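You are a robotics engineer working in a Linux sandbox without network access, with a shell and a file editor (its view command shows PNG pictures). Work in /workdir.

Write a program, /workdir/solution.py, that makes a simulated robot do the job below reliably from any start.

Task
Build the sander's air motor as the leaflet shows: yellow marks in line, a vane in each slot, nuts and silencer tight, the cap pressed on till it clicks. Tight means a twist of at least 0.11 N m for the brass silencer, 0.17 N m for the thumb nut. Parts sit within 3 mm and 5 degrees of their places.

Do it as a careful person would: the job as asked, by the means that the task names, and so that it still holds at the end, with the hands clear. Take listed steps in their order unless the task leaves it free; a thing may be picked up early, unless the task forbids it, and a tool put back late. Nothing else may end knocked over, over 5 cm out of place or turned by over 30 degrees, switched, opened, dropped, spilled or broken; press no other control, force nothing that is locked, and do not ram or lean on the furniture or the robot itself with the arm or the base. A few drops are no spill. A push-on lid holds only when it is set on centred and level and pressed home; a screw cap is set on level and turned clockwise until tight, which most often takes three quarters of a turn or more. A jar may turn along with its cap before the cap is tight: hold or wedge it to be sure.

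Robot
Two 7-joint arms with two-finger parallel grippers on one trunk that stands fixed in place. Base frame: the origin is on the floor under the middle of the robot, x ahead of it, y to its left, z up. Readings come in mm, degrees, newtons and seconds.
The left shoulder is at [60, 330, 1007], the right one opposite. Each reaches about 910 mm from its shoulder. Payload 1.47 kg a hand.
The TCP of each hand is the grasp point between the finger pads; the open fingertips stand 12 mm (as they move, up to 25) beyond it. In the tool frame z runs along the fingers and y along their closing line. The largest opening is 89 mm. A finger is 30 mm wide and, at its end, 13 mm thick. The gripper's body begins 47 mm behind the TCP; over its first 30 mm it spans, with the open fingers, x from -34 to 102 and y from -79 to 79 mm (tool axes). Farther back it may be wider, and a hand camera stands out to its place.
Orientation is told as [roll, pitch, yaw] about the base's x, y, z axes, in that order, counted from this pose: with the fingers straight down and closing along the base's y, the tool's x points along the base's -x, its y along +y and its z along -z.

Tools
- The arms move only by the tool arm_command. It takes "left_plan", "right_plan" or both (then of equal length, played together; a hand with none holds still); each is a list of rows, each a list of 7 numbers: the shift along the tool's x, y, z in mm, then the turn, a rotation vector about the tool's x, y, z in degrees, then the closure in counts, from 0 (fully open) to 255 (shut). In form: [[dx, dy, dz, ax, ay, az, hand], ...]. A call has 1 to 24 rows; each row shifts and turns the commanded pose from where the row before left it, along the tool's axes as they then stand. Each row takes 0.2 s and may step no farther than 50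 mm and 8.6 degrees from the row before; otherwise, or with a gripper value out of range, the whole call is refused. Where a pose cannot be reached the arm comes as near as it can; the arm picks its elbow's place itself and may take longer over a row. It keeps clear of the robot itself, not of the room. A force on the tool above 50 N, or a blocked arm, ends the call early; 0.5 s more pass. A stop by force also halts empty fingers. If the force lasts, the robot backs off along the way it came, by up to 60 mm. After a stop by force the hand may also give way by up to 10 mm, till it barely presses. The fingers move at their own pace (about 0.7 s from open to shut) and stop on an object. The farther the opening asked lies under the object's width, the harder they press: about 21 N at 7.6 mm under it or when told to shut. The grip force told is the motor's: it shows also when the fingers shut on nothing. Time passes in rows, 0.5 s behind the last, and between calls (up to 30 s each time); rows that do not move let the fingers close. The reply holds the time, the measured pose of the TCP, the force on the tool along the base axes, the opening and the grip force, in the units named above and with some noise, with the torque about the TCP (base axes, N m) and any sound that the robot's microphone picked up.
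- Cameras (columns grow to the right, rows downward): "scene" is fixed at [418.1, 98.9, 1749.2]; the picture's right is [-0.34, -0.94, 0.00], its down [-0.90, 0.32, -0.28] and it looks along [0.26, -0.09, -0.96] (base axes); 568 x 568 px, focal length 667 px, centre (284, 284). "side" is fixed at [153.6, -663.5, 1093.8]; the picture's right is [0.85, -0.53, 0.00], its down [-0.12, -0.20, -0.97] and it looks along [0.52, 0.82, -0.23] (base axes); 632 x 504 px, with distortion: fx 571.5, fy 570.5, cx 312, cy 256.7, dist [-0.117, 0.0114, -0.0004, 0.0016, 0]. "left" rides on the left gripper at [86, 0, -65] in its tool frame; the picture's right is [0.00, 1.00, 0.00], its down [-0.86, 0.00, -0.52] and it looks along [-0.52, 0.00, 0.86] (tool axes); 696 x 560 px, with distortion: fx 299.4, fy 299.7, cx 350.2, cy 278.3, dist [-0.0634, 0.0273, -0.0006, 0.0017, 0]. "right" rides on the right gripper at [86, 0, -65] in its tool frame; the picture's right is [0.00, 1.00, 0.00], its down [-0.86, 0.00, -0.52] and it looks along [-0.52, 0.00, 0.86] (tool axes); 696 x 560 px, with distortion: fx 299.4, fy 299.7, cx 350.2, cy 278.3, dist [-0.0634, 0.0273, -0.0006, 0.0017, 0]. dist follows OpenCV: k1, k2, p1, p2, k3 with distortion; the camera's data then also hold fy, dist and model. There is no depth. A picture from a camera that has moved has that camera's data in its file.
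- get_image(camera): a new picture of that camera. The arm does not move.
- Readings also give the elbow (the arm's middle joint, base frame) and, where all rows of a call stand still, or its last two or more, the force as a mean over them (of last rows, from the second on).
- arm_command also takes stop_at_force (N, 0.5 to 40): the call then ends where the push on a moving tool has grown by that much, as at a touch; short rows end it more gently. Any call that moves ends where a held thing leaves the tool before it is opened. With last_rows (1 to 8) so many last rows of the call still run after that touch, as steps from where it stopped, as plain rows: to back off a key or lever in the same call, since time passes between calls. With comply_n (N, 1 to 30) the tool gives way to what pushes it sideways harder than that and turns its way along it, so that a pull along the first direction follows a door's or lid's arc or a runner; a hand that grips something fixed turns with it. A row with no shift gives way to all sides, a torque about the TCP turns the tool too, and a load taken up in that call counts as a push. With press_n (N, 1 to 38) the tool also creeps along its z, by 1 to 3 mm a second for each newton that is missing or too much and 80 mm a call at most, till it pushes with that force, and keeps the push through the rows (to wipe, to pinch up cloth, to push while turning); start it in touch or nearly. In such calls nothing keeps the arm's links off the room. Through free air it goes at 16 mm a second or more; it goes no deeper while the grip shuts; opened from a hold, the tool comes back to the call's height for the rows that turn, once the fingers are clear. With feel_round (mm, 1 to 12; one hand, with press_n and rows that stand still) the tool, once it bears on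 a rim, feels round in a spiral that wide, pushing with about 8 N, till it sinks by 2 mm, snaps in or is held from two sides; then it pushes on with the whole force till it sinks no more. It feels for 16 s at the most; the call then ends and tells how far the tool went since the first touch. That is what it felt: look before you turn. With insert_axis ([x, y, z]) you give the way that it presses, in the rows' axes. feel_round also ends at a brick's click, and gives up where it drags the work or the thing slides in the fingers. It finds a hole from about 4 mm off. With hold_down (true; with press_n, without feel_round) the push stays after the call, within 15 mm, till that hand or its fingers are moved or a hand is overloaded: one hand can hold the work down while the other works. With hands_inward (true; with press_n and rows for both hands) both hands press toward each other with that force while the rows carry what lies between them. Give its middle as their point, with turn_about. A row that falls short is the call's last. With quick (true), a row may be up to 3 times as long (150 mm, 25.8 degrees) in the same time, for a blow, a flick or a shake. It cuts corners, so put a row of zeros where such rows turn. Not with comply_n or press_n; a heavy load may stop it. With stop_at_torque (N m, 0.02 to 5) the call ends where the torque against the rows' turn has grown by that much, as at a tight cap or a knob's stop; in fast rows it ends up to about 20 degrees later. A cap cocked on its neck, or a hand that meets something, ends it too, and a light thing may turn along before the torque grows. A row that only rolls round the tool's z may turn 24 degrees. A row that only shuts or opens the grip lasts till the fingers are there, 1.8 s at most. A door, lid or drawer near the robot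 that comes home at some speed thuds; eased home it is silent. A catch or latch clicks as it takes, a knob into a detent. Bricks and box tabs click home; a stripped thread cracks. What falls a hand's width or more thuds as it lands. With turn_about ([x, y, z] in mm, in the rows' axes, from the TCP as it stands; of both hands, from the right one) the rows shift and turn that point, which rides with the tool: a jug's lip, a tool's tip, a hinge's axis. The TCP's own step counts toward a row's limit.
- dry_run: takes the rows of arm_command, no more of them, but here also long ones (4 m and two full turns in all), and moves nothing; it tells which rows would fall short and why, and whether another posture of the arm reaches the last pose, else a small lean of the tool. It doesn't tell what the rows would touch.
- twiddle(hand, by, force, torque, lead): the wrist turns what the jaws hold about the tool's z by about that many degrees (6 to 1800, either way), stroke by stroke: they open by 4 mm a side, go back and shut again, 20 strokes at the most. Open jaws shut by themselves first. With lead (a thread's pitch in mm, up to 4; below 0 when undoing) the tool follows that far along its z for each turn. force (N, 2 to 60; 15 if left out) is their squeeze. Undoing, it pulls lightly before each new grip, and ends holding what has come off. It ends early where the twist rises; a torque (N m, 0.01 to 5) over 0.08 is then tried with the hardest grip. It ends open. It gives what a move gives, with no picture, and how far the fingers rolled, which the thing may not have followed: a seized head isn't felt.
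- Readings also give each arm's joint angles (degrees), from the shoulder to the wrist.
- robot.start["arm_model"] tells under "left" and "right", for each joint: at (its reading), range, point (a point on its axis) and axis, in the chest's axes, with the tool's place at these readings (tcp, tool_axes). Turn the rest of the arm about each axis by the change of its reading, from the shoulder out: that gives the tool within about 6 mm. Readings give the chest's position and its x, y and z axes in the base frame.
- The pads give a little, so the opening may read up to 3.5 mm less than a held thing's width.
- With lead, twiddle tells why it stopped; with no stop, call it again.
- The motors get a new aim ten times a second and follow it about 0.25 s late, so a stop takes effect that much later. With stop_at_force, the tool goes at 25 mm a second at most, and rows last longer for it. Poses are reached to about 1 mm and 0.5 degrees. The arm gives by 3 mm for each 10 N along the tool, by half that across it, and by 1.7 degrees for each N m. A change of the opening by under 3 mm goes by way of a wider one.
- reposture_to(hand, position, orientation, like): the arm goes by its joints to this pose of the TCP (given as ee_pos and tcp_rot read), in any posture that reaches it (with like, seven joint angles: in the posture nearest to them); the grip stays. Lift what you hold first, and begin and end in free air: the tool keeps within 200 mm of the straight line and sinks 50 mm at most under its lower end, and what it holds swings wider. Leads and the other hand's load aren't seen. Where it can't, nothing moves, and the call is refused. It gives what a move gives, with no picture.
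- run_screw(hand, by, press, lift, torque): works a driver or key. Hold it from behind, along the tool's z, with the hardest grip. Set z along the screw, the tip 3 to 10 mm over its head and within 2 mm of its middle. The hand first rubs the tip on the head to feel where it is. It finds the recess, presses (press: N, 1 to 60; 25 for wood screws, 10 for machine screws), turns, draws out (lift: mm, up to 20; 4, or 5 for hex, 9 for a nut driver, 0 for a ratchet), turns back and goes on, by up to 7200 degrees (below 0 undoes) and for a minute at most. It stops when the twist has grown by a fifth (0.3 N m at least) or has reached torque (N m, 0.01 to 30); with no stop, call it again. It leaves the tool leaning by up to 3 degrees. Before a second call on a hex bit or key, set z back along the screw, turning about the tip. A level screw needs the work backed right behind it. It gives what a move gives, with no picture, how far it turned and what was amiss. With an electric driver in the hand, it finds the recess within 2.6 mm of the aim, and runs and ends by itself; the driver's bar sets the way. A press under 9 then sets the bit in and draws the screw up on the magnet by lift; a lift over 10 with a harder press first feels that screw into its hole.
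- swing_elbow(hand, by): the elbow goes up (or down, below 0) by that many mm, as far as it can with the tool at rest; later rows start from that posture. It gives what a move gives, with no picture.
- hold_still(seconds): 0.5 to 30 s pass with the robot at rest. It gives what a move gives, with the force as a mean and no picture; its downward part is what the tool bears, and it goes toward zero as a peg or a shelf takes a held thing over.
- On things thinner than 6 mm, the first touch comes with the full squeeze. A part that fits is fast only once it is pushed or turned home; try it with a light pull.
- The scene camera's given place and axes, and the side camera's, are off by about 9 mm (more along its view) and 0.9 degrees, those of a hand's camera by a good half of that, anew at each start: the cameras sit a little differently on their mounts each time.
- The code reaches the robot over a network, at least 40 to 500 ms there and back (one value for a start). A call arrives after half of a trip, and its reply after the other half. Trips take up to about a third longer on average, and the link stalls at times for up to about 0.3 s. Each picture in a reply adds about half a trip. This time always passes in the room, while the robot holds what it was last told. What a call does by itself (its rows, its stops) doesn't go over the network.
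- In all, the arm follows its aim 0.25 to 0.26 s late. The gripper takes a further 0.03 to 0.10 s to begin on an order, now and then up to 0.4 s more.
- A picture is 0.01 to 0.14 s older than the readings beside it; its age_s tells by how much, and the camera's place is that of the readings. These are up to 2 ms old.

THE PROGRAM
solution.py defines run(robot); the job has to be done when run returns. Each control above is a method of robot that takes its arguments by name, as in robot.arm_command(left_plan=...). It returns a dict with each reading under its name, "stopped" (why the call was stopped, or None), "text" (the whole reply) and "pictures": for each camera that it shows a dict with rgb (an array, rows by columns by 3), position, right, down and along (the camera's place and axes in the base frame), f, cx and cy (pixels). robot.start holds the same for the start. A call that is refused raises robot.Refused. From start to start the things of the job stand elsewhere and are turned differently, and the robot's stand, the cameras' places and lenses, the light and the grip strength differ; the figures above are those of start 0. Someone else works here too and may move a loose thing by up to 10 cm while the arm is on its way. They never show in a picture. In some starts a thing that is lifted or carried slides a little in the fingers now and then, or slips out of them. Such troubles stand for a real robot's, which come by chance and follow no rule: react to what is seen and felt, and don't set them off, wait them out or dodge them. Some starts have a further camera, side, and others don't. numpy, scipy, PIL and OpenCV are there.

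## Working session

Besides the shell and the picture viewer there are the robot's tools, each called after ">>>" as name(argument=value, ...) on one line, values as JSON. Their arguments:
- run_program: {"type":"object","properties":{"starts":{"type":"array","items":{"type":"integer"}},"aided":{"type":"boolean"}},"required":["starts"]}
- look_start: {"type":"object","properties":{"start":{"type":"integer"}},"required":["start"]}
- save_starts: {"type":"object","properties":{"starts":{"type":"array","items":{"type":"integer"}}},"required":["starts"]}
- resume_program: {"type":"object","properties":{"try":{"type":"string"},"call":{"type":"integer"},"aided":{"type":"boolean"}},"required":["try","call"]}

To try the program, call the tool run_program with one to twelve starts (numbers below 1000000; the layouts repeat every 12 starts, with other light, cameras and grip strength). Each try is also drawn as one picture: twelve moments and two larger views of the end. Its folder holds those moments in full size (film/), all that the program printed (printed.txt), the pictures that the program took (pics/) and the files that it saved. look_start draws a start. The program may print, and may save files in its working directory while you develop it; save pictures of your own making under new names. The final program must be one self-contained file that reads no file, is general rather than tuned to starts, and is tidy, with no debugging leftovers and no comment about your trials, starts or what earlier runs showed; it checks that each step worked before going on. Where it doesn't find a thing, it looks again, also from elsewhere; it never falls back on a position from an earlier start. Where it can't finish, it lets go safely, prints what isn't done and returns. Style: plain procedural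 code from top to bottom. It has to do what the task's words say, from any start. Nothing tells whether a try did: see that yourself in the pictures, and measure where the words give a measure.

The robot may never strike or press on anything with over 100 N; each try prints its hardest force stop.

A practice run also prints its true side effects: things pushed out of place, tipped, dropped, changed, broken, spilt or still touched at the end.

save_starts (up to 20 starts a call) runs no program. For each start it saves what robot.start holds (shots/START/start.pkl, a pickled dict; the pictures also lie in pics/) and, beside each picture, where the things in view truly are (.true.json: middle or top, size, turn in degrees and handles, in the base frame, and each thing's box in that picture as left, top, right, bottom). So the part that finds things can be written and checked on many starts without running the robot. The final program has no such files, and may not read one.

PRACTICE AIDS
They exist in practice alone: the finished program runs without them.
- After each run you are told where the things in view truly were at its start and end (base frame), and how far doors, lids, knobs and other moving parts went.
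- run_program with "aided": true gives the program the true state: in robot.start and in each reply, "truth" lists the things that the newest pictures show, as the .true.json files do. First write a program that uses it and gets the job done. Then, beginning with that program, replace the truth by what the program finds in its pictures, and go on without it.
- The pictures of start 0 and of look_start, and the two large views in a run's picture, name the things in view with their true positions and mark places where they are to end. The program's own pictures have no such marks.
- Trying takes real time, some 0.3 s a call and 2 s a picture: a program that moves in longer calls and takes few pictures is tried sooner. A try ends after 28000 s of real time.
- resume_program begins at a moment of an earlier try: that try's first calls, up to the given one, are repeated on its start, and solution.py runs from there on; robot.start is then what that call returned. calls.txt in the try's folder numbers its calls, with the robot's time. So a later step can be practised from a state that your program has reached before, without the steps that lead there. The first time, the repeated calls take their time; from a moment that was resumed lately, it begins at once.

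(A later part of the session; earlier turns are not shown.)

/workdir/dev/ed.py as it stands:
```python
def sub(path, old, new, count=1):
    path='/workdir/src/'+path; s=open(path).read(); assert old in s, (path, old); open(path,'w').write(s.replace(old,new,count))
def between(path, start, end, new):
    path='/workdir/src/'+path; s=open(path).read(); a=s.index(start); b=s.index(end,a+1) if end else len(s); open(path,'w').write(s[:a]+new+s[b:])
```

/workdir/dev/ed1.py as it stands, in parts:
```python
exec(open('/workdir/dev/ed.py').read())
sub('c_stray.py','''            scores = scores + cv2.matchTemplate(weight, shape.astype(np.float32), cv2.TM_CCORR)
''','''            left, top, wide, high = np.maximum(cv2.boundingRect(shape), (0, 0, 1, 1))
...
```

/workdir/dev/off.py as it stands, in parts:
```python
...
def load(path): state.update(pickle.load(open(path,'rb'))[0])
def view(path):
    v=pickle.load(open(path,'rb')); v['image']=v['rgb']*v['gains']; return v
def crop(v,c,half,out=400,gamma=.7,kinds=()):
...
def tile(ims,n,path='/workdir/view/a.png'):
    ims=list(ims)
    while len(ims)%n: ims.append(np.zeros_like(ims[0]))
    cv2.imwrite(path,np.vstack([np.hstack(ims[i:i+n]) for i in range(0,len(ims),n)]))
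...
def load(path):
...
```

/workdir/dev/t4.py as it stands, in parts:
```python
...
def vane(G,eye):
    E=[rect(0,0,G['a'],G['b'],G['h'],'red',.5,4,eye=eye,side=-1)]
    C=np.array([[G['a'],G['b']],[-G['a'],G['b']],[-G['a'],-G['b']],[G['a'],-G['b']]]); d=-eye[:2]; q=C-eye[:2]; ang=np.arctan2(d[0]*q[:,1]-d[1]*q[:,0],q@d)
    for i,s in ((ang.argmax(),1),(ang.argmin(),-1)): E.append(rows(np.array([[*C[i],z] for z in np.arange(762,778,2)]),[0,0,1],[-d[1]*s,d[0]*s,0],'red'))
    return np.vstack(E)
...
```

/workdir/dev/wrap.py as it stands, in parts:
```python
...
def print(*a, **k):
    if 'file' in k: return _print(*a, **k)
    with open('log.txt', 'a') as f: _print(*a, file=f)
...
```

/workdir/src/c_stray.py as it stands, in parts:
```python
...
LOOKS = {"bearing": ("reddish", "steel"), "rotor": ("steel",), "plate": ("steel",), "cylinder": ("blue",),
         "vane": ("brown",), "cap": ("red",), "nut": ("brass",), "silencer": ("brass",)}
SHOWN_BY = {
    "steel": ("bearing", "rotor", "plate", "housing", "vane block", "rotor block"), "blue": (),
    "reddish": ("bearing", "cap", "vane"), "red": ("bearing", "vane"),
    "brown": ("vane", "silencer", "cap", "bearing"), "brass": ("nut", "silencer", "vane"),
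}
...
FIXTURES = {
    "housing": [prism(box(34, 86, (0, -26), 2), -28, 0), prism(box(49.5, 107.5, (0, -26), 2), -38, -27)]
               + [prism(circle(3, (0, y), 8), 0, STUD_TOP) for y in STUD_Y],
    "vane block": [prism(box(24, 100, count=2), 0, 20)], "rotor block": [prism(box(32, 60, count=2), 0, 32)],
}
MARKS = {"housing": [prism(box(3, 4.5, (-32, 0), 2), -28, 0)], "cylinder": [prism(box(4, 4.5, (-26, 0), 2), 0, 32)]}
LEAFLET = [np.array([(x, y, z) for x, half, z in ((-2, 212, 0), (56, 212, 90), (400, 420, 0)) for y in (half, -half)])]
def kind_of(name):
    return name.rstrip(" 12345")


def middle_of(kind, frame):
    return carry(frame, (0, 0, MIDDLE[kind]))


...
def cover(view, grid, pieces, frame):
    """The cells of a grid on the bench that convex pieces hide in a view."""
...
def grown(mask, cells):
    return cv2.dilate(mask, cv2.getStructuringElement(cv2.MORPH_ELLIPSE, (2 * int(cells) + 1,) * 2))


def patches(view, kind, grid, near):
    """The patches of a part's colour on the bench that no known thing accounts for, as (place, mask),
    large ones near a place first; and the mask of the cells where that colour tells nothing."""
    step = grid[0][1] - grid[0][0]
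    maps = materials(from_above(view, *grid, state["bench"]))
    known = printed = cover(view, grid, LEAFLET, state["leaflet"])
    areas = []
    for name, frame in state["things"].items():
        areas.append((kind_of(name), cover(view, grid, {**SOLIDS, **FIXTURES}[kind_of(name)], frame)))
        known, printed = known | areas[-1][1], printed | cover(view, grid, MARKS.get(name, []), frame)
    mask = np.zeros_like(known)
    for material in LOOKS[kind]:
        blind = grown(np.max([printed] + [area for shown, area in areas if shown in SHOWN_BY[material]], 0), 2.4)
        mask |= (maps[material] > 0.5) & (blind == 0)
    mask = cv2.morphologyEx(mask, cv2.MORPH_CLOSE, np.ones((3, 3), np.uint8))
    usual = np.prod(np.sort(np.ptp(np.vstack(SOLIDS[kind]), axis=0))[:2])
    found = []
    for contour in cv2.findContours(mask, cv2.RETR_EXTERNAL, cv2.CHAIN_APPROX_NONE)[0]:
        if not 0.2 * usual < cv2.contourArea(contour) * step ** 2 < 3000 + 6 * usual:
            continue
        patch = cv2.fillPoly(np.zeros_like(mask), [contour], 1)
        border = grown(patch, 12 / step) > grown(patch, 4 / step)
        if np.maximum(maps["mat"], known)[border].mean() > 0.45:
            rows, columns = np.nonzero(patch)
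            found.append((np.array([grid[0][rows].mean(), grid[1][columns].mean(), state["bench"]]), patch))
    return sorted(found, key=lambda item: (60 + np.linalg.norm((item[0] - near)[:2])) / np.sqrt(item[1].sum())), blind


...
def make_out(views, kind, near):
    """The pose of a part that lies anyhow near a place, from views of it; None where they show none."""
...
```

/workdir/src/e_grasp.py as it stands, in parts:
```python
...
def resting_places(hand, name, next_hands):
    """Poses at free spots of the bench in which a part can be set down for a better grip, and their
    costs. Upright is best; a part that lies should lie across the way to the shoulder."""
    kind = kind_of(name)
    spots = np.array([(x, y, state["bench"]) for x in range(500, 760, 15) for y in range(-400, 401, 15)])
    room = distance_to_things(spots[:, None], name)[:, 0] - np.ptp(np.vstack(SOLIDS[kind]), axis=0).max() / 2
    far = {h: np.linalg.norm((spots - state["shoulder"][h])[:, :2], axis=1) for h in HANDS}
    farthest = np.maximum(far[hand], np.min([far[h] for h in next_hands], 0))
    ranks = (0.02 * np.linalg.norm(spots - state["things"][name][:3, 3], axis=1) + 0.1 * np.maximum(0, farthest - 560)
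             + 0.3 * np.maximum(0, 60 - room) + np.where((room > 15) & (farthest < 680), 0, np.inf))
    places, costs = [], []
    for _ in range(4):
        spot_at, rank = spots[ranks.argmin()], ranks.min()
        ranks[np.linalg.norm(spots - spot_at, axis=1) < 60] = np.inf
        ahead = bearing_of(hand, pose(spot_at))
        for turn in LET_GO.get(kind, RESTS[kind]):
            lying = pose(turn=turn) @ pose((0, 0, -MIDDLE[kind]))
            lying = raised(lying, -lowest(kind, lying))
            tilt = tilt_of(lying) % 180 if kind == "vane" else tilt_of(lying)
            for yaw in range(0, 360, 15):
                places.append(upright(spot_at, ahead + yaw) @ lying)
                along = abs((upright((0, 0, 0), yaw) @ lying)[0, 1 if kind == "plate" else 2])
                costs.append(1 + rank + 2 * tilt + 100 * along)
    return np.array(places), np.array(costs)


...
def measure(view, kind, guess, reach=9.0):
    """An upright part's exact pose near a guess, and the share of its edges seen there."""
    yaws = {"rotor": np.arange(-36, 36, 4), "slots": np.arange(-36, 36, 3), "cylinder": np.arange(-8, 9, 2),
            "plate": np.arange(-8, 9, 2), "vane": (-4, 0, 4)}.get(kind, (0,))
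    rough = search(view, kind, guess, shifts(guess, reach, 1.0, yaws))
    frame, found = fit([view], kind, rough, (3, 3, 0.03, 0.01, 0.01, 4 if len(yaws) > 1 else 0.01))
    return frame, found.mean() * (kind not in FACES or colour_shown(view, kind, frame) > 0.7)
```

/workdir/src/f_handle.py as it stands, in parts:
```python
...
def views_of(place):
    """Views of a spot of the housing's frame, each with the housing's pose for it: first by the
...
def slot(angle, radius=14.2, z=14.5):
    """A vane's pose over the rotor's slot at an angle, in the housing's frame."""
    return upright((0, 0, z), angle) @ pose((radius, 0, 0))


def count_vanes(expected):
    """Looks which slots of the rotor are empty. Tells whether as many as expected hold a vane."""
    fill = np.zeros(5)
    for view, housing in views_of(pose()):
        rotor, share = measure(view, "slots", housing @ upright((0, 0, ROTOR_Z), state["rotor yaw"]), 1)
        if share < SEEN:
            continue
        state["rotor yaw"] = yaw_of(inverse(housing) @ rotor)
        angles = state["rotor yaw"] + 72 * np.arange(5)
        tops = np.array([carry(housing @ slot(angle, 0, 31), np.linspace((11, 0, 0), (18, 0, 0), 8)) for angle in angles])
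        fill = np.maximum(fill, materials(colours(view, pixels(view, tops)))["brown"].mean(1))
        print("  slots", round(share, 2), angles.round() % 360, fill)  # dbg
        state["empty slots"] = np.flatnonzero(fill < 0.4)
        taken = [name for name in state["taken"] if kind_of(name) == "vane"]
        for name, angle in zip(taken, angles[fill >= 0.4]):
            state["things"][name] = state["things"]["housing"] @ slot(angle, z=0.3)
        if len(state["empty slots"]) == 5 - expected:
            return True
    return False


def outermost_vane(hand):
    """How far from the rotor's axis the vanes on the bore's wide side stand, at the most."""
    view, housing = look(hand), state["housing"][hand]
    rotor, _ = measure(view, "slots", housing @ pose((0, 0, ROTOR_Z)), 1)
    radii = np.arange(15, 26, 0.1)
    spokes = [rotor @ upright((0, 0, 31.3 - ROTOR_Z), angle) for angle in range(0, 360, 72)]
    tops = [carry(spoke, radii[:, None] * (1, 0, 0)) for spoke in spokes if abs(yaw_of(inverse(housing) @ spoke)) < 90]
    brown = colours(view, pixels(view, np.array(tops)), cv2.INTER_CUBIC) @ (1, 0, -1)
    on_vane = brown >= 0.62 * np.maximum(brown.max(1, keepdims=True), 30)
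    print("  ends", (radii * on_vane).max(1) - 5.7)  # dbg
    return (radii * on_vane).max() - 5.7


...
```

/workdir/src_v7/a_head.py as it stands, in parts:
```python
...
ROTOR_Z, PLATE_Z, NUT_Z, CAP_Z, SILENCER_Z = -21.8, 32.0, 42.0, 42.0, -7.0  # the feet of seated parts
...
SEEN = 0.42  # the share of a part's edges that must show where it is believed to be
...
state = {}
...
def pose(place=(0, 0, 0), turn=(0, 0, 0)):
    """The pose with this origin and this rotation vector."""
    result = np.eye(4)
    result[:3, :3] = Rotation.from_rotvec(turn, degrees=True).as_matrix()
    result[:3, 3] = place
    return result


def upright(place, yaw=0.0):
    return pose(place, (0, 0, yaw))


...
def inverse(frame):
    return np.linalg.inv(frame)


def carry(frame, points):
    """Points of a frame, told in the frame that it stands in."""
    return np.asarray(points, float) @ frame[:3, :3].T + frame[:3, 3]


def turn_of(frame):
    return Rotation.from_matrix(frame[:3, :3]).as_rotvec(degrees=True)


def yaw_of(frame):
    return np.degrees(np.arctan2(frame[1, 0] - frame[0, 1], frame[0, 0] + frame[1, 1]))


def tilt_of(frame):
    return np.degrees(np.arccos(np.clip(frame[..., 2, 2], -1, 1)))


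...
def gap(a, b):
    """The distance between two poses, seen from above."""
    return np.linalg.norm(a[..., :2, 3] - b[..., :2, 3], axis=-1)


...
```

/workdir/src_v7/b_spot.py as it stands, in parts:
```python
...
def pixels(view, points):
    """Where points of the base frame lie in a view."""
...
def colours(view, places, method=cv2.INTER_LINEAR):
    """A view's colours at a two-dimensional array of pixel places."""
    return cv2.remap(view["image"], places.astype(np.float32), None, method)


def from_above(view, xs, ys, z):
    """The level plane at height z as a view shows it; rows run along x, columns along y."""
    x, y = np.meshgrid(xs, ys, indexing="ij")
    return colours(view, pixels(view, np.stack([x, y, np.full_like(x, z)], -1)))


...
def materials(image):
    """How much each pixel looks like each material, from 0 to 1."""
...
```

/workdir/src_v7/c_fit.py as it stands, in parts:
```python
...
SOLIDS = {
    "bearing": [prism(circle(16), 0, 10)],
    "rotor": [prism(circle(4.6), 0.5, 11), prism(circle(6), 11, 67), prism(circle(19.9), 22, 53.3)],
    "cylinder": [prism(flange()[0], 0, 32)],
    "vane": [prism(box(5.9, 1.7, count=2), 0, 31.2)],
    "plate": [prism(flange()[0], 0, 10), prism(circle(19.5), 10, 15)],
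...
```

>>> run_program(starts=[0,1,4,6,7,9,10,11], aided=true)

```text
start 0: the program ran to its end; ended at 491 s after 198 calls; force stops 0; side effects: none; picture: runs/034_start0/film.png
truly, at the start (base frame, mm): ball bearing middle [556.0, 184.0, 745.0], turned -111.0 degrees; ball bearing middle [570.0, 269.0, 745.0], turned -127.0 degrees; slotted rotor middle [847.0, 190.0, 784.0], turned -95.0 degrees; motor cylinder middle [684.0, 273.0, 756.0], turned -123.0 degrees; rotor vane middle [545.0, -54.0, 764.0], turned 12.0 degrees; rotor vane middle [553.0, -91.0, 764.0], turned 12.0 degrees; rotor vane middle [561.0, -128.0, 764.0], turned 12.0 degrees; rotor vane middle [569.0, -165.0, 764.0], turned 12.0 degrees; rotor vane middle [577.0, -203.0, 764.0], turned 12.0 degrees; end plate middle [675.0, -140.0, 748.0], turned -101.0 degrees; thumb nut middle [824.0, -53.0, 749.0], turned -101.0 degrees; thumb nut middle [780.0, -192.0, 749.0], turned -123.0 degrees; dust cap middle [724.0, -268.0, 747.0], turned -59.0 degrees; brass silencer middle [842.0, 131.0, 786.0], turned -95.0 degrees; vane block middle [561.0, -128.0, 750.0], turned -78.0 degrees
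truly, at the end (base frame, mm): ball bearing middle [556.0, 184.0, 745.0], turned -111.0 degrees; ball bearing middle [680.0, 60.0, 773.0], turned -138.0 degrees; slotted rotor middle [528.0, 288.0, 760.0], turned -20.0 degrees; motor cylinder middle [684.0, 273.0, 756.0], turned -123.0 degrees; rotor vane middle [545.0, -54.0, 764.0], turned 12.0 degrees; rotor vane middle [553.0, -91.0, 764.0], turned 12.0 degrees; rotor vane middle [561.0, -128.0, 764.0], turned 12.0 degrees; rotor vane middle [569.0, -165.0, 764.0], turned 12.0 degrees; rotor vane middle [577.0, -203.0, 764.0], turned 12.0 degrees; end plate middle [675.0, -140.0, 748.0], turned -101.0 degrees; thumb nut middle [824.0, -53.0, 749.0], turned -101.0 degrees; thumb nut middle [780.0, -192.0, 749.0], turned -123.0 degrees; dust cap middle [724.0, -268.0, 747.0], turned -59.0 degrees; brass silencer middle [842.0, 131.0, 786.0], turned -94.0 degrees
FAILED rotor Trouble('the rotor is nowhere to be seen')

start 1: the program ran to its end; ended at 782 s after 337 calls; force stops 0; side effects: none; picture: runs/034_start1/film.png
truly, at the start (base frame, mm): ball bearing middle [539.0, 158.0, 745.0], turned -111.0 degrees; ball bearing middle [537.0, 259.0, 745.0], turned -116.0 degrees; slotted rotor middle [798.0, 223.0, 784.0], turned -60.0 degrees; motor cylinder middle [677.0, 251.0, 756.0], turned -123.0 degrees; rotor vane middle [524.0, -108.0, 764.0], turned 2.0 degrees; rotor vane middle [526.0, -146.0, 764.0], turned 2.0 degrees; rotor vane middle [527.0, -184.0, 764.0], turned 2.0 degrees; rotor vane middle [529.0, -222.0, 764.0], turned 2.0 degrees; rotor vane middle [531.0, -260.0, 764.0], turned 2.0 degrees; end plate middle [643.0, -183.0, 748.0], turned -57.0 degrees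; thumb nut middle [724.0, -88.0, 749.0], turned -92.0 degrees; thumb nut middle [805.0, -168.0, 749.0], turned -62.0 degrees; dust cap middle [701.0, -293.0, 747.0], turned -73.0 degrees; brass silencer middle [828.0, 171.0, 786.0], turned -60.0 degrees; vane block middle [527.0, -184.0, 750.0], turned -88.0 degrees
truly, at the end (base frame, mm): ball bearing middle [680.0, 59.0, 820.0], turned -109.0 degrees; ball bearing middle [680.0, 59.0, 773.0], turned -135.0 degrees; slotted rotor middle [680.0, 59.0, 790.0], turned 94.0 degrees; motor cylinder middle [680.0, 60.0, 794.0], turned -90.0 degrees; rotor vane middle [679.0, 75.0, 794.0], turned -84.0 degrees; rotor vane middle [666.0, 63.0, 794.0], turned -13.0 degrees; rotor vane middle [672.0, 47.0, 794.0], turned 58.0 degrees; rotor vane middle [690.0, 48.0, 794.0], turned 133.0 degrees; rotor vane middle [694.0, 65.0, 794.0], turned -157.0 degrees; end plate middle [680.0, 59.0, 818.0], turned 90.0 degrees; thumb nut middle [724.0, -88.0, 749.0], turned -92.0 degrees; thumb nut middle [1187.0, -174.0, 749.0], turned 12.0 degrees; dust cap middle [701.0, -293.0, 747.0], turned -73.0 degrees; brass silencer middle [828.0, 171.0, 786.0], turned -60.0 degrees; vane block middle [527.0, -181.0, 750.0], turned -88.0 degrees
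FAILED nut 1 Trouble('the nut is nowhere to be seen')

start 4: the program ran to its end; ended at 821 s after 382 calls; force stops 0; side effects: none; picture: runs/034_start4/film.png
truly, at the start (base frame, mm): ball bearing middle [613.0, 201.0, 745.0], turned -82.0 degrees; ball bearing middle [693.0, 171.0, 745.0], turned -106.0 degrees; slotted rotor middle [859.0, 167.0, 784.0], turned -105.0 degrees; motor cylinder middle [677.0, 313.0, 756.0], turned -92.0 degrees; rotor vane middle [521.0, -145.0, 764.0], turned 3.0 degrees; rotor vane middle [523.0, -183.0, 764.0], turned 3.0 degrees; rotor vane middle [525.0, -221.0, 764.0], turned 3.0 degrees; rotor vane middle [527.0, -259.0, 764.0], turned 3.0 degrees; rotor vane middle [529.0, -297.0, 764.0], turned 3.0 degrees; end plate middle [609.0, -205.0, 748.0], turned -98.0 degrees; thumb nut middle [716.0, -176.0, 749.0], turned -61.0 degrees; thumb nut middle [769.0, -138.0, 749.0], turned -88.0 degrees; dust cap middle [710.0, -299.0, 747.0], turned -107.0 degrees; brass silencer middle [843.0, 109.0, 786.0], turned -105.0 degrees; vane block middle [525.0, -221.0, 750.0], turned -87.0 degrees
truly, at the end (base frame, mm): ball bearing middle [680.0, 60.0, 773.0], turned -91.0 degrees; ball bearing middle [680.0, 60.0, 820.0], turned -112.0 degrees; slotted rotor middle [679.0, 60.0, 790.0], turned 33.0 degrees; motor cylinder middle [680.0, 60.0, 794.0], turned -90.0 degrees; rotor vane middle [665.0, 61.0, 794.0], turned -4.0 degrees; rotor vane middle [674.0, 46.0, 794.0], turned 69.0 degrees; rotor vane middle [692.0, 68.0, 794.0], turned -147.0 degrees; rotor vane middle [676.0, 74.0, 794.0], turned -75.0 degrees; rotor vane middle [691.0, 51.0, 794.0], turned 142.0 degrees; end plate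 middle [680.0, 60.0, 818.0], turned -90.0 degrees; thumb nut middle [680.0, 15.0, 829.0], turned -72.0 degrees; thumb nut middle [680.0, 105.0, 829.0], turned -102.0 degrees; dust cap middle [680.0, 60.0, 827.0], turned -78.0 degrees; brass silencer middle [680.0, -34.0, 792.0], turned 103.0 degrees; vane block middle [525.0, -221.0, 750.0], turned -87.0 degrees
ALL DONE

start 6: the program ran to its end; ended at 860 s after 363 calls; force stops 0; side effects: none; picture: runs/034_start6/film.png
truly, at the start (base frame, mm): ball bearing middle [529.0, 166.0, 745.0], turned -87.0 degrees; ball bearing middle [535.0, 289.0, 745.0], turned -53.0 degrees; slotted rotor middle [797.0, 161.0, 784.0], turned -73.0 degrees; motor cylinder middle [696.0, 217.0, 756.0], turned -106.0 degrees; rotor vane middle [574.0, -12.0, 764.0], turned -14.0 degrees; rotor vane middle [565.0, -49.0, 764.0], turned -14.0 degrees; rotor vane middle [556.0, -86.0, 764.0], turned -14.0 degrees; rotor vane middle [547.0, -123.0, 764.0], turned -14.0 degrees; rotor vane middle [537.0, -160.0, 764.0], turned -14.0 degrees; end plate middle [665.0, -147.0, 748.0], turned -94.0 degrees; thumb nut middle [791.0, -136.0, 749.0], turned -63.0 degrees; thumb nut middle [885.0, -112.0, 749.0], turned -92.0 degrees; dust cap middle [719.0, -280.0, 747.0], turned -73.0 degrees; brass silencer middle [814.0, 104.0, 786.0], turned -73.0 degrees; vane block middle [556.0, -86.0, 750.0], turned -104.0 degrees
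truly, at the end (base frame, mm): ball bearing middle [680.0, 60.0, 820.0], turned -90.0 degrees; ball bearing middle [680.0, 60.0, 773.0], turned -12.0 degrees; slotted rotor middle [680.0, 60.0, 790.0], turned 89.0 degrees; motor cylinder middle [680.0, 60.0, 794.0], turned -90.0 degrees; rotor vane middle [680.0, 75.0, 794.0], turned -88.0 degrees; rotor vane middle [666.0, 65.0, 794.0], turned -16.0 degrees; rotor vane middle [671.0, 47.0, 794.0], turned 57.0 degrees; rotor vane middle [689.0, 47.0, 794.0], turned 129.0 degrees; rotor vane middle [694.0, 65.0, 794.0], turned -161.0 degrees; end plate middle [680.0, 59.0, 818.0], turned -90.0 degrees; thumb nut middle [680.0, 15.0, 829.0], turned -74.0 degrees; thumb nut middle [680.0, 105.0, 829.0], turned -72.0 degrees; dust cap middle [680.0, 59.0, 827.0], turned -60.0 degrees; brass silencer middle [680.0, -34.0, 792.0], turned 152.0 degrees
ALL DONE

start 7: the program ran to its end; ended at 902 s after 411 calls; force stops 0; side effects: none; picture: runs/034_start7/film.png
truly, at the start (base frame, mm): ball bearing middle [708.0, 193.0, 745.0], turned -81.0 degrees; ball bearing middle [599.0, 299.0, 745.0], turned -96.0 degrees; slotted rotor middle [847.0, 149.0, 784.0], turned -97.0 degrees; motor cylinder middle [758.0, 304.0, 756.0], turned -118.0 degrees; rotor vane middle [602.0, -84.0, 764.0], turned 1.0 degrees; rotor vane middle [603.0, -122.0, 764.0], turned 1.0 degrees; rotor vane middle [604.0, -160.0, 764.0], turned 1.0 degrees; rotor vane middle [605.0, -198.0, 764.0], turned 1.0 degrees; rotor vane middle [605.0, -236.0, 764.0], turned 1.0 degrees; end plate middle [713.0, -130.0, 748.0], turned -74.0 degrees; thumb nut middle [846.0, -133.0, 749.0], turned -80.0 degrees; thumb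 nut middle [895.0, -128.0, 749.0], turned -85.0 degrees; dust cap middle [718.0, -245.0, 747.0], turned -97.0 degrees; brass silencer middle [840.0, 89.0, 786.0], turned -97.0 degrees; vane block middle [604.0, -160.0, 750.0], turned -89.0 degrees
truly, at the end (base frame, mm): ball bearing middle [708.0, 193.0, 745.0], turned -81.0 degrees; ball bearing middle [680.0, 60.0, 773.0], turned -112.0 degrees; slotted rotor middle [679.0, 60.0, 790.0], turned 22.0 degrees; motor cylinder middle [680.0, 60.0, 794.0], turned -90.0 degrees; rotor vane middle [666.0, 63.0, 794.0], turned -14.0 degrees; rotor vane middle [671.0, 47.0, 794.0], turned 60.0 degrees; rotor vane middle [678.0, 76.0, 794.0], turned -83.0 degrees; rotor vane middle [693.0, 66.0, 794.0], turned -158.0 degrees; rotor vane middle [689.0, 49.0, 794.0], turned 130.0 degrees; end plate middle [684.0, 59.0, 829.0], turned -95.0 degrees; thumb nut middle [846.0, -133.0, 749.0], turned -80.0 degrees; thumb nut middle [895.0, -128.0, 749.0], turned -85.0 degrees; dust cap middle [718.0, -245.0, 747.0], turned -97.0 degrees; brass silencer middle [840.0, 89.0, 786.0], turned -97.0 degrees; vane block middle [604.0, -160.0, 750.0], turned -89.0 degrees
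FAILED end plate Trouble('the plate is nowhere to be seen')

start 9: the program ran to its end; ended at 1225 s after 503 calls; force stops 0; side effects: none; picture: runs/034_start9/film.png
truly, at the start (base frame, mm): ball bearing middle [573.0, 177.0, 745.0], turned -91.0 degrees; ball bearing middle [619.0, 304.0, 745.0], turned -119.0 degrees; slotted rotor middle [871.0, 172.0, 784.0], turned -114.0 degrees; motor cylinder middle [739.0, 236.0, 756.0], turned -83.0 degrees; rotor vane middle [563.0, -117.0, 764.0], turned -4.0 degrees; rotor vane middle [560.0, -155.0, 764.0], turned -4.0 degrees; rotor vane middle [557.0, -193.0, 764.0], turned -4.0 degrees; rotor vane middle [554.0, -231.0, 764.0], turned -4.0 degrees; rotor vane middle [551.0, -269.0, 764.0], turned -4.0 degrees; end plate middle [722.0, -195.0, 748.0], turned -93.0 degrees; thumb nut middle [766.0, -5.0, 749.0], turned -94.0 degrees; thumb nut middle [770.0, -100.0, 749.0], turned -65.0 degrees; dust cap middle [745.0, -318.0, 747.0], turned -59.0 degrees; brass silencer middle [846.0, 117.0, 786.0], turned -114.0 degrees; vane block middle [557.0, -193.0, 750.0], turned -94.0 degrees
truly, at the end (base frame, mm): ball bearing middle [680.0, 60.0, 820.0], turned -93.0 degrees; ball bearing middle [680.0, 60.0, 773.0], turned -114.0 degrees; slotted rotor middle [680.0, 60.0, 790.0], turned -49.0 degrees; motor cylinder middle [680.0, 60.0, 794.0], turned -90.0 degrees; rotor vane middle [678.0, 75.0, 794.0], turned -83.0 degrees; rotor vane middle [694.0, 66.0, 794.0], turned 24.0 degrees; rotor vane middle [666.0, 63.0, 794.0], turned -11.0 degrees; rotor vane middle [690.0, 49.0, 794.0], turned 133.0 degrees; rotor vane middle [672.0, 47.0, 794.0], turned 60.0 degrees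; end plate middle [680.0, 60.0, 818.0], turned -90.0 degrees; thumb nut middle [680.0, 105.0, 829.0], turned -116.0 degrees; thumb nut middle [680.0, 15.0, 829.0], turned -72.0 degrees; dust cap middle [680.0, 60.0, 827.0], turned -30.0 degrees; brass silencer middle [680.0, -34.0, 792.0], turned 90.0 degrees; vane block middle [557.0, -193.0, 750.0], turned -94.0 degrees
ALL DONE

start 10: the program ran to its end; ended at 567 s after 287 calls; force stops 0; side effects: motor nut1 on the floor; picture: runs/034_start10/film.png
truly, at the start (base frame, mm): ball bearing middle [609.0, 208.0, 745.0], turned -99.0 degrees; ball bearing middle [578.0, 327.0, 745.0], turned -100.0 degrees; slotted rotor middle [779.0, 264.0, 784.0], turned -95.0 degrees; motor cylinder middle [651.0, 315.0, 756.0], turned -83.0 degrees; rotor vane middle [576.0, -114.0, 764.0], turned -14.0 degrees; rotor vane middle [566.0, -151.0, 764.0], turned -14.0 degrees; rotor vane middle [557.0, -188.0, 764.0], turned -14.0 degrees; rotor vane middle [547.0, -225.0, 764.0], turned -14.0 degrees; rotor vane middle [538.0, -262.0, 764.0], turned -14.0 degrees; end plate middle [679.0, -150.0, 748.0], turned -99.0 degrees; thumb nut middle [816.0, -76.0, 749.0], turned -121.0 degrees; thumb nut middle [761.0, -184.0, 749.0], turned -88.0 degrees; dust cap middle [725.0, -329.0, 747.0], turned -83.0 degrees; brass silencer middle [773.0, 204.0, 786.0], turned -95.0 degrees; vane block middle [557.0, -188.0, 750.0], turned -104.0 degrees
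truly, at the end (base frame, mm): ball bearing middle [680.0, 60.0, 773.0], turned -112.0 degrees; ball bearing middle [680.0, 60.0, 820.0], turned -132.0 degrees; slotted rotor middle [680.0, 60.0, 790.0], turned -119.0 degrees; motor cylinder middle [680.0, 60.0, 794.0], turned -90.0 degrees; rotor vane middle [666.0, 63.0, 794.0], turned -10.0 degrees; rotor vane middle [673.0, 46.0, 794.0], turned 64.0 degrees; rotor vane middle [690.0, 49.0, 794.0], turned 136.0 degrees; rotor vane middle [693.0, 66.0, 794.0], turned -154.0 degrees; rotor vane middle [678.0, 75.0, 794.0], turned -80.0 degrees; end plate middle [680.0, 60.0, 818.0], turned -90.0 degrees; thumb nut middle [816.0, -76.0, 749.0], turned -121.0 degrees; thumb nut middle [253.0, -144.0, 9.0], turned -46.0 degrees; dust cap middle [725.0, -329.0, 747.0], turned -83.0 degrees; brass silencer middle [773.0, 205.0, 786.0], turned -95.0 degrees; vane block middle [557.0, -188.0, 750.0], turned -105.0 degrees
FAILED nut 1 Trouble('the nut is nowhere to be seen')

start 11: the program ran to its end; ended at 1625 s after 778 calls; force stops 0; side effects: none; picture: runs/034_start11/film.png
truly, at the start (base frame, mm): ball bearing middle [585.0, 155.0, 745.0], turned -72.0 degrees; ball bearing middle [609.0, 322.0, 745.0], turned -74.0 degrees; slotted rotor middle [828.0, 207.0, 784.0], turned -124.0 degrees; motor cylinder middle [670.0, 205.0, 756.0], turned -68.0 degrees; rotor vane middle [582.0, -132.0, 764.0], turned 8.0 degrees; rotor vane middle [587.0, -169.0, 764.0], turned 8.0 degrees; rotor vane middle [593.0, -207.0, 764.0], turned 8.0 degrees; rotor vane middle [598.0, -245.0, 764.0], turned 8.0 degrees; rotor vane middle [604.0, -282.0, 764.0], turned 8.0 degrees; end plate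 middle [687.0, -155.0, 748.0], turned -95.0 degrees; thumb nut middle [791.0, -114.0, 749.0], turned -122.0 degrees; thumb nut middle [779.0, -239.0, 749.0], turned -54.0 degrees; dust cap middle [708.0, -289.0, 747.0], turned -113.0 degrees; brass silencer middle [794.0, 157.0, 786.0], turned -124.0 degrees; vane block middle [593.0, -207.0, 750.0], turned -82.0 degrees
truly, at the end (base frame, mm): ball bearing middle [680.0, 60.0, 773.0], turned -68.0 degrees; ball bearing middle [609.0, 322.0, 745.0], turned -74.0 degrees; slotted rotor middle [680.0, 61.0, 790.0], turned -130.0 degrees; motor cylinder middle [680.0, 60.0, 794.0], turned -90.0 degrees; rotor vane middle [515.0, -40.0, 756.0], turned -42.0 degrees; rotor vane middle [675.0, 38.0, 812.0], turned 20.0 degrees; rotor vane middle [667.0, 66.0, 794.0], turned -20.0 degrees; rotor vane middle [598.0, -244.0, 764.0], turned 8.0 degrees; rotor vane middle [604.0, -282.0, 764.0], turned 8.0 degrees; end plate middle [687.0, -155.0, 748.0], turned -95.0 degrees; thumb nut middle [791.0, -114.0, 749.0], turned -122.0 degrees; thumb nut middle [779.0, -239.0, 749.0], turned -54.0 degrees; dust cap middle [708.0, -289.0, 747.0], turned -113.0 degrees; brass silencer middle [793.0, 157.0, 786.0], turned -123.0 degrees; vane block middle [593.0, -206.0, 750.0], turned -82.0 degrees
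FAILED vane 3 Mishap('the vane could not be set upright')
```

```bash
cd /workdir; sed -n '/CHAOS late drop/,$p' runs/034_start0/log.txt | grep -v "survey\|swing\|  ->\|seated\|^    rotor (0, \(55\|137\)" | cut -c1-135 | head -32; echo; grep -E "examined|drag|grasp|again|touched" runs/034_start11/log.txt | sed -n '4,16p' | cut -c1-135
```

```text
  CHAOS late drop rotor [-18.  15.] [  1. -11.  -4.]
  TRUE 62 rotor [ 222.6   92.7 -102.8] tool [ -14.6 -239.1  106.4] tilt 90 w 0.0
  TRUE 63 rotor [ 222.6   92.7 -102.8] tool [ -14.6 -239.1  106.4] tilt 90 w 0.0
rotor: the rotor does not sit at its place; trying again
    rotor (0, 90, 0) 0.75 score 40 iou 0.90 share 0.80 of 146 tilt 92 low 739.5
    rotor (0, 90, 0) 0.75 score 19 iou 0.84 share 0.58 of 168 tilt 90 low 739.2
    rotor (0, 90, 0) 1 score 43 iou 0.89 share 0.72 of 151 tilt 90 low 739.8
    rotor (0, 90, 0) 1 score 24 iou 0.84 share 0.57 of 170 tilt 90 low 739.8
  examined rotor tilt 90 middle [899.89 150.87 759.73] [909.46 186.09 759.74] [ 80.3  61.4 -80.3]
  drag rotor left [-69.28  40.     0.  ] lean 50.0 -0.1760366412275971 [-0.4 -0.6  0.8]
  dragged [-65.68  38.47  -7.98] [ 2.5 -1.3  5.2]
  fell short 0 None [ 3.1   0.63 -5.4 ] [-0.2 -0.5 -0. ] [-26.9, -20.9, 4.6, 131.3, 1.3, 69.9, -83.1]
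    rotor (0, 90, 0) 0.75 score 42 iou 0.89 share 0.80 of 161 tilt 90 low 739.2
    rotor (0, 90, 0) 0.75 score 18 iou 0.84 share 0.57 of 166 tilt 91 low 739.2
    rotor (0, 90, 0) 1 score 56 iou 0.89 share 0.80 of 156 tilt 90 low 739.8
    rotor (0, 90, 0) 1 score 19 iou 0.84 share 0.54 of 164 tilt 90 low 739.8
  examined rotor tilt 90 middle [897.8  153.21 759.72] [902.55 189.39 759.72] [ 74.8  65.6 -74.8]
  grasp rotor left w 31.3 cost 284 lean 40 droop 0.39 roll 188 -> lean 40 droop 0.99 roll 346 tilt 90 at [518. 256. 760.]
  down [-0.17  1.23 -0.56] [ 0.6  0.  -0.3] [13.3, 72.3, -2.3, 49.2, -5.3, 19.0, 10.3]
  set down [ 0.08  0.14 -0.02] [ 0.7  0.  -2.4] [29.6, 53.2, -31.2, 76.0, 12.4, 95.1, 157.5]
  TRUE 102 rotor [-0.6  0.1  0.1] tool [ 0.5 -0.1  0.3] tilt 90 w 31.5
    rotor (0, 90, 0) 0.75 score -1008 iou 0.17 share 0.12 of 267 tilt 89 low 715.5
    rotor (0, 90, 0) 0.75 score -1009 iou 0.17 share 0.11 of 266 tilt 93 low 715.4
    rotor (0, 90, 0) 1 score -1020 iou 0.24 share 0.08 of 265 tilt 90 low 739.8
    rotor (0, 90, 0) 1 score -1020 iou 0.24 share 0.07 of 264 tilt 90 low 739.8
    rotor (0, 90, 0) 0.75 score 41 iou 0.65 share 0.72 of 264 tilt 90 low 739.4
    rotor (0, 90, 0) 0.75 score 23 iou 0.63 share 0.59 of 257 tilt 90 low 739.4
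    rotor (0, 90, 0) 1 score 53 iou 0.65 share 0.71 of 261 tilt 90 low 739.8
    rotor (0, 90, 0) 1 score 29 iou 0.62 share 0.58 of 259 tilt 90 low 739.8
    rotor (0, 90, 0) 0.75 score -1008 iou 0.17 share 0.14 of 265 tilt 93 low 715.3
    rotor (0, 90, 0) 0.75 score -1009 iou 0.16 share 0.10 of 265 tilt 89 low 715.0
    rotor (0, 90, 0) 1 score -1017 iou 0.24 share 0.11 of 265 tilt 90 low 739.8

  grasp vane 2 right w 3.6 cost 8 lean 6 droop 0.54 roll 190 -> lean 6 droop 0.86 roll 192 tilt 0 at [666.  55. 792.]
  grasp vane 3 right w 3.6 cost 8 lean 6 droop 0.53 roll 182 -> lean 6 droop 0.86 roll 192 tilt 0 at [666.  55. 792.]
  grasp vane 1 right w 3.6 cost 7 lean 6 droop 0.55 roll 194 -> lean 6 droop 0.48 roll 196 tilt 0 at [500. -55. 740.]
  grasp vane 1 right w 3.6 cost 5 lean 6 droop 0.48 roll 198 -> lean 6 droop 0.48 roll 196 tilt 0 at [500. -55. 740.]
  grasp vane 1 right w 3.6 cost 5 lean 6 droop 0.48 roll 197 -> lean 6 droop 0.48 roll 196 tilt 0 at [500. -55. 740.]
  grasp vane 1 right w 3.6 cost 5 lean 6 droop 0.48 roll 197 -> lean 6 droop 0.48 roll 196 tilt 0 at [500. -55. 740.]
  grasp vane 1 right w 3.6 cost 5 lean 6 droop 0.48 roll 197 -> lean 6 droop 0.48 roll 196 tilt 0 at [500. -55. 740.]
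  grasp vane 1 right w 3.6 cost 5 lean 6 droop 0.48 roll 196 -> lean 6 droop 0.48 roll 196 tilt 0 at [500. -55. 740.]
vane 3: the vane could not be set upright; trying again
  grasp vane 1 right w 3.6 cost 5 lean 6 droop 0.48 roll 196 -> lean 6 droop 0.48 roll 196 tilt 0 at [500. -55. 740.]
  grasp vane 1 right w 3.6 cost 5 lean 6 droop 0.48 roll 198 -> lean 6 droop 0.48 roll 196 tilt 0 at [500. -55. 740.]
vane 3: the vane slipped in the fingers; trying again
vane 3: the vane could not be gripped; trying again
```

```bash
cd /workdir; export OMP_NUM_THREADS=1; sed -n '/CHAOS late drop/,$p' runs/034_start11/log.txt | grep -v "^    \|survey\|swing\|  ->\|lower (\|  down\|TRUE" | cut -c1-125 | head -14; sed -n '/TRUE 102/,$p' runs/034_start0/log.txt | grep "^    rotor" | head -24 | sort -k7,7nr | awk 'NR<=3'; python3 - <<'E'
exec(open('dev/off.py').read())
d='runs/034_start0'; load(d+'/state_99.pkl')
ps=[p for p in sorted(glob.glob(d+'/v*.pkl')) if int(p[-8:-4])>102][:9]
c=(528,288,760); ims=[]
for p in ps:
    v=view(p); print(p[-8:-4], v.get('hand'), v['tool'][:3,3] if 'tool' in v else '', [t['centre'] for t in v['truth'] or [] if 'rotor' in t['name'] and 'slot' in t['name']])
    ims.append(crop(v,c,90,230))
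tile(ims[:8],4)
E
```

```text
  CHAOS late drop vane 2 [-0.  1.] [0. 0. 1.]
  rotor 0.92 for 201.0 [ -0.44   0.39 -21.8 ] [   0.   -0. -159.]
  slots 0.92 [345.  57. 129. 201. 273.] [0. 0. 0. 0. 0.]
  slots 0.86 [345.  57. 129. 201. 273.] [0.   0.   0.   0.   0.62]
SAVED 5 call 106 sim 213.6 real 205
== vane 2
  vane 3 seen 1.00 off 2.1 [ 593.9  -206.77  747.9 ] [-0.  -0.  10.9]
  grasp vane 3 right w 3.6 cost 8 lean 6 droop 0.53 roll 182 -> lean 6 droop 0.86 roll 192 tilt 0 at [666.  55. 792.]
  rotor 0.90 for 200.9 [ -0.25   0.34 -21.8 ] [   0.    -0.  -158.9]
  swung [-0.4 -0.9 -0.5]
  slots 0.83 [ 14.  86. 158. 230. 302.] [0.   0.   0.82 1.   0.  ]
SAVED 6 call 124 sim 245.2 real 234
== vane 3
  vane 1 seen 1.00 off 1.9 [ 582.4  -131.22  747.9 ] [-0.  -0.   7.8]
    rotor (0, 90, 0) 1 score 53 iou 0.65 share 0.71 of 261 tilt 90 low 739.8
    rotor (0, 90, 0) 0.75 score 41 iou 0.65 share 0.72 of 264 tilt 90 low 739.4
    rotor (0, 90, 0) 1 score 29 iou 0.62 share 0.58 of 259 tilt 90 low 739.8
0107 None  [[528.0, 288.0, 760.0]]
0109 left [529.73 296.48 824.31] [[528.0, 288.0, 760.0]]
0111 left [529.78 292.45 824.02] [[528.0, 288.0, 760.0]]
0113 left [527.88 294.97 825.26] [[528.0, 288.0, 760.0]]
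0116 left [517.72 254.01 823.85] [[528.0, 288.0, 760.0]]
0118 left [517.44 254.84 824.59] [[528.0, 288.0, 760.0]]
0120 left [517.92 256.22 823.56] [[528.0, 288.0, 760.0]]
0122 left [527.86 290.25 823.11] [[528.0, 288.0, 760.0]]
0124 left [526.51 289.89 824.82] [[528.0, 288.0, 760.0]]
```

View /workdir/view/a.png

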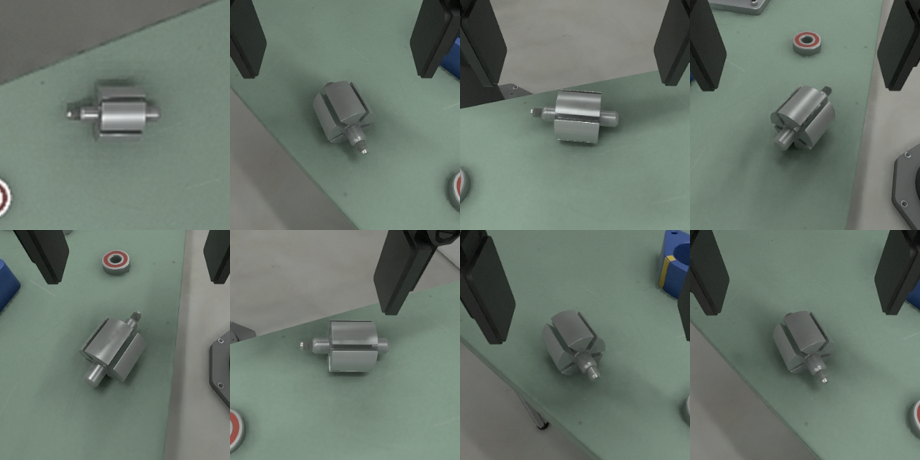

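```bash
cd /workdir; export OMP_NUM_THREADS=1; cp -r src src_v8; python3 - <<'E'
import sys; sys.path.insert(0,'dev')
from ed import *
between('c_stray.py','def patches(view','    mask = cv2.morphologyEx(mask','''def off_the_mat(mat):
    """The cells beyond the outline of a mask of the bench mat."""
    cells = cv2.findNonZero(cv2.erode(mat.astype(np.uint8), np.ones((3, 3), np.uint8)))
    result = np.ones(mat.shape, np.uint8)
    return result if cells is None else cv2.fillConvexPoly(result, cv2.convexHull(cells), 0)


def patches(view, kind, grid, near):
    """The patches of a part's colour on the bench that no known thing accounts for, as (place, mask),
    large ones near a place first; and the mask of the cells where that colour tells nothing."""
    step = grid[0][1] - grid[0][0]
    maps = materials(from_above(view, *grid, state["bench"]))
    areas = {name: cover(view, grid, {**SOLIDS, **FIXTURES}[kind_of(name)], frame) for name, frame in state["things"].items()}
    marks = [cover(view, grid, MARKS[name], state["things"][name]) for name in areas if name in MARKS]
    leaflet = cover(view, grid, LEAFLET, state["leaflet"])
    known = np.max([leaflet, *areas.values()], 0)
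    others = np.max([leaflet, *marks, off_the_mat((maps["mat"] > 0.5) | known)], 0)
    if "cylinder" in state["taken"] and "cylinder" in areas:
        areas["housing"] &= 1 - areas["cylinder"]
    mask = np.zeros_like(known)
    for material in LOOKS[kind]:
        blind = grown(np.max([others] + [areas[name] for name in areas if kind_of(name) in SHOWN_BY[material]], 0), 2.4)
        mask |= (maps[material] > 0.5) & (blind == 0)
''')
sub('c_stray.py','''        if np.maximum(maps["mat"], known)[border].mean() > 0.45:''','''        if np.maximum(maps["mat"], known | others)[border].mean() > 0.45:''')
sub('e_grasp.py','''    spots = np.array([(x, y, state["bench"]) for x in range(500, 760, 15) for y in range(-400, 401, 15)])
''','''    nearest = 500 if kind == "vane" else 545  # what may roll keeps away from the bench's edge
    spots = np.array([(x, y, state["bench"]) for x in range(nearest, 760, 15) for y in range(-400, 401, 15)])
''')
between('f_handle.py','def count_vanes','def outermost_vane','''def slot_fill(view, spoke):
    """How far a slot shows a vane: brown along it, but not beside it as under a vane that lies on top."""
    lines = np.linspace([(11, y, 31) for y in (0, 5, -5)], [(18, y, 31) for y in (0, 5, -5)], 8)
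    along, *beside = materials(colours(view, pixels(view, carry(spoke, lines))))["brown"].mean(0)
    return along - max(beside)


def count_vanes(expected):
    """Looks which slots of the rotor are empty. Tells whether as many as expected hold a vane."""
    fill = np.zeros(5)
    for view, housing in views_of(pose()):
        rotor, share = measure(view, "slots", housing @ upright((0, 0, ROTOR_Z), state["rotor yaw"]), 1)
        if share < SEEN:
            continue
        state["rotor yaw"] = yaw_of(inverse(housing) @ rotor)
        angles = state["rotor yaw"] + 72 * np.arange(5)
        fill = np.maximum(fill, [slot_fill(view, housing @ slot(angle, 0, 0)) for angle in angles])
        print("  slots", round(share, 2), angles.round() % 360, fill)  # dbg
        state["empty slots"] = np.flatnonzero(fill < 0.4)
        taken = [name for name in state["taken"] if kind_of(name) == "vane"]
        for name, angle in zip(taken, angles[fill >= 0.4]):
            state["things"][name] = state["things"]["housing"] @ slot(angle, z=0.3)
        if len(state["empty slots"]) == 5 - expected:
            return True
    return False


''')
E
cat > dev/t9.py <<'E'
exec(open('/workdir/dev/off.py').read())
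import io,contextlib as c
def mo(d,ns,kind,near):
    load(d+'/state_99.pkl'); vs=[view(f'{d}/v{n:04d}.pkl') for n in ns]; state['things']=dict(vs[0]['things'])
    with c.redirect_stdout(io.StringIO()) as o: f=make_out(vs,kind,np.array(near,float))
    print(d[-10:],ns,None if f is None else (middle_of(kind,f),tilt_of(f),turn_of(f)), [(t['centre'],t['tilt']) for t in vs[0]['truth'] if t['name'].endswith(kind)], sorted(o.getvalue().split('\n'),key=lambda l:-float(l.split('score')[1].split()[0]) if l else 1e9)[0])
    return f,vs
if __name__=='__main__':
    for ns in ((109,111,113),(116,118,120)): mo('runs/034_start0',ns,'rotor',(525,285,740))
    d='runs/034_start7'; ns=[int(p[-8:-4]) for p in sorted(glob.glob(d+'/v*.pkl')) if 'tool' in (v:=pickle.load(open(p,'rb'))) and gap(v['tool'],pose((680,60,0)))<20 and 'vane block' in v['things'] and 'plate' not in v['things'] and not v['held']][-6:]
    f,vs=mo(d,ns[-3:],'plate',(680,60,740))
    tile([crop(v,(682,59,829),75,300,kinds=[('fallen plate',f)] if f is not None else []) for v in vs],3)
E
python3 dev/t9.py; grep -c . dev/ev.py; timeout 500 python3 dev/ev.py new | tail -3 | cut -c1-200
```

```text
034_start0 (109, 111, 113) (array([528.63, 289.84, 759.74]), np.float64(89.98207114409647), array([-54.25,  77.62,  54.26])) [([528.0, 288.0, 760.0], 90)]     rotor (0, 90, 0) 1 score 70 iou 0.72 share 0.77 of 262 tilt 90 low 739.8
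034_start0 (116, 118, 120) (array([528.66, 290.12, 759.71]), np.float64(89.99293582239987), array([-54.45,  77.54,  54.45])) [([528.0, 288.0, 760.0], 90)]     rotor (0, 90, 0) 1 score 52 iou 0.65 share 0.71 of 261 tilt 90 low 739.8
034_start7 [289, 291, 383] (array([684.9 ,  59.82, 824.3 ]), np.float64(4.870353784372058), array([  6.47,  -3.51, 172.71])) [([684.0, 59.0, 829.0], 10)]     plate (0, 0, 0) 0.75 score 16 iou 0.86 share 0.56 of 161 tilt 5 low 815.8
15
new n 134 good 119 none [(105, 'vane')] bad [(110, 'vane', np.float64(11.5), 0), (111, 'vane', np.float64(11.5), 0), (112, 'vane', np.float64(11.5), 0), (113, 'vane', np.float64(11.5), 0), (114, 'vane
```

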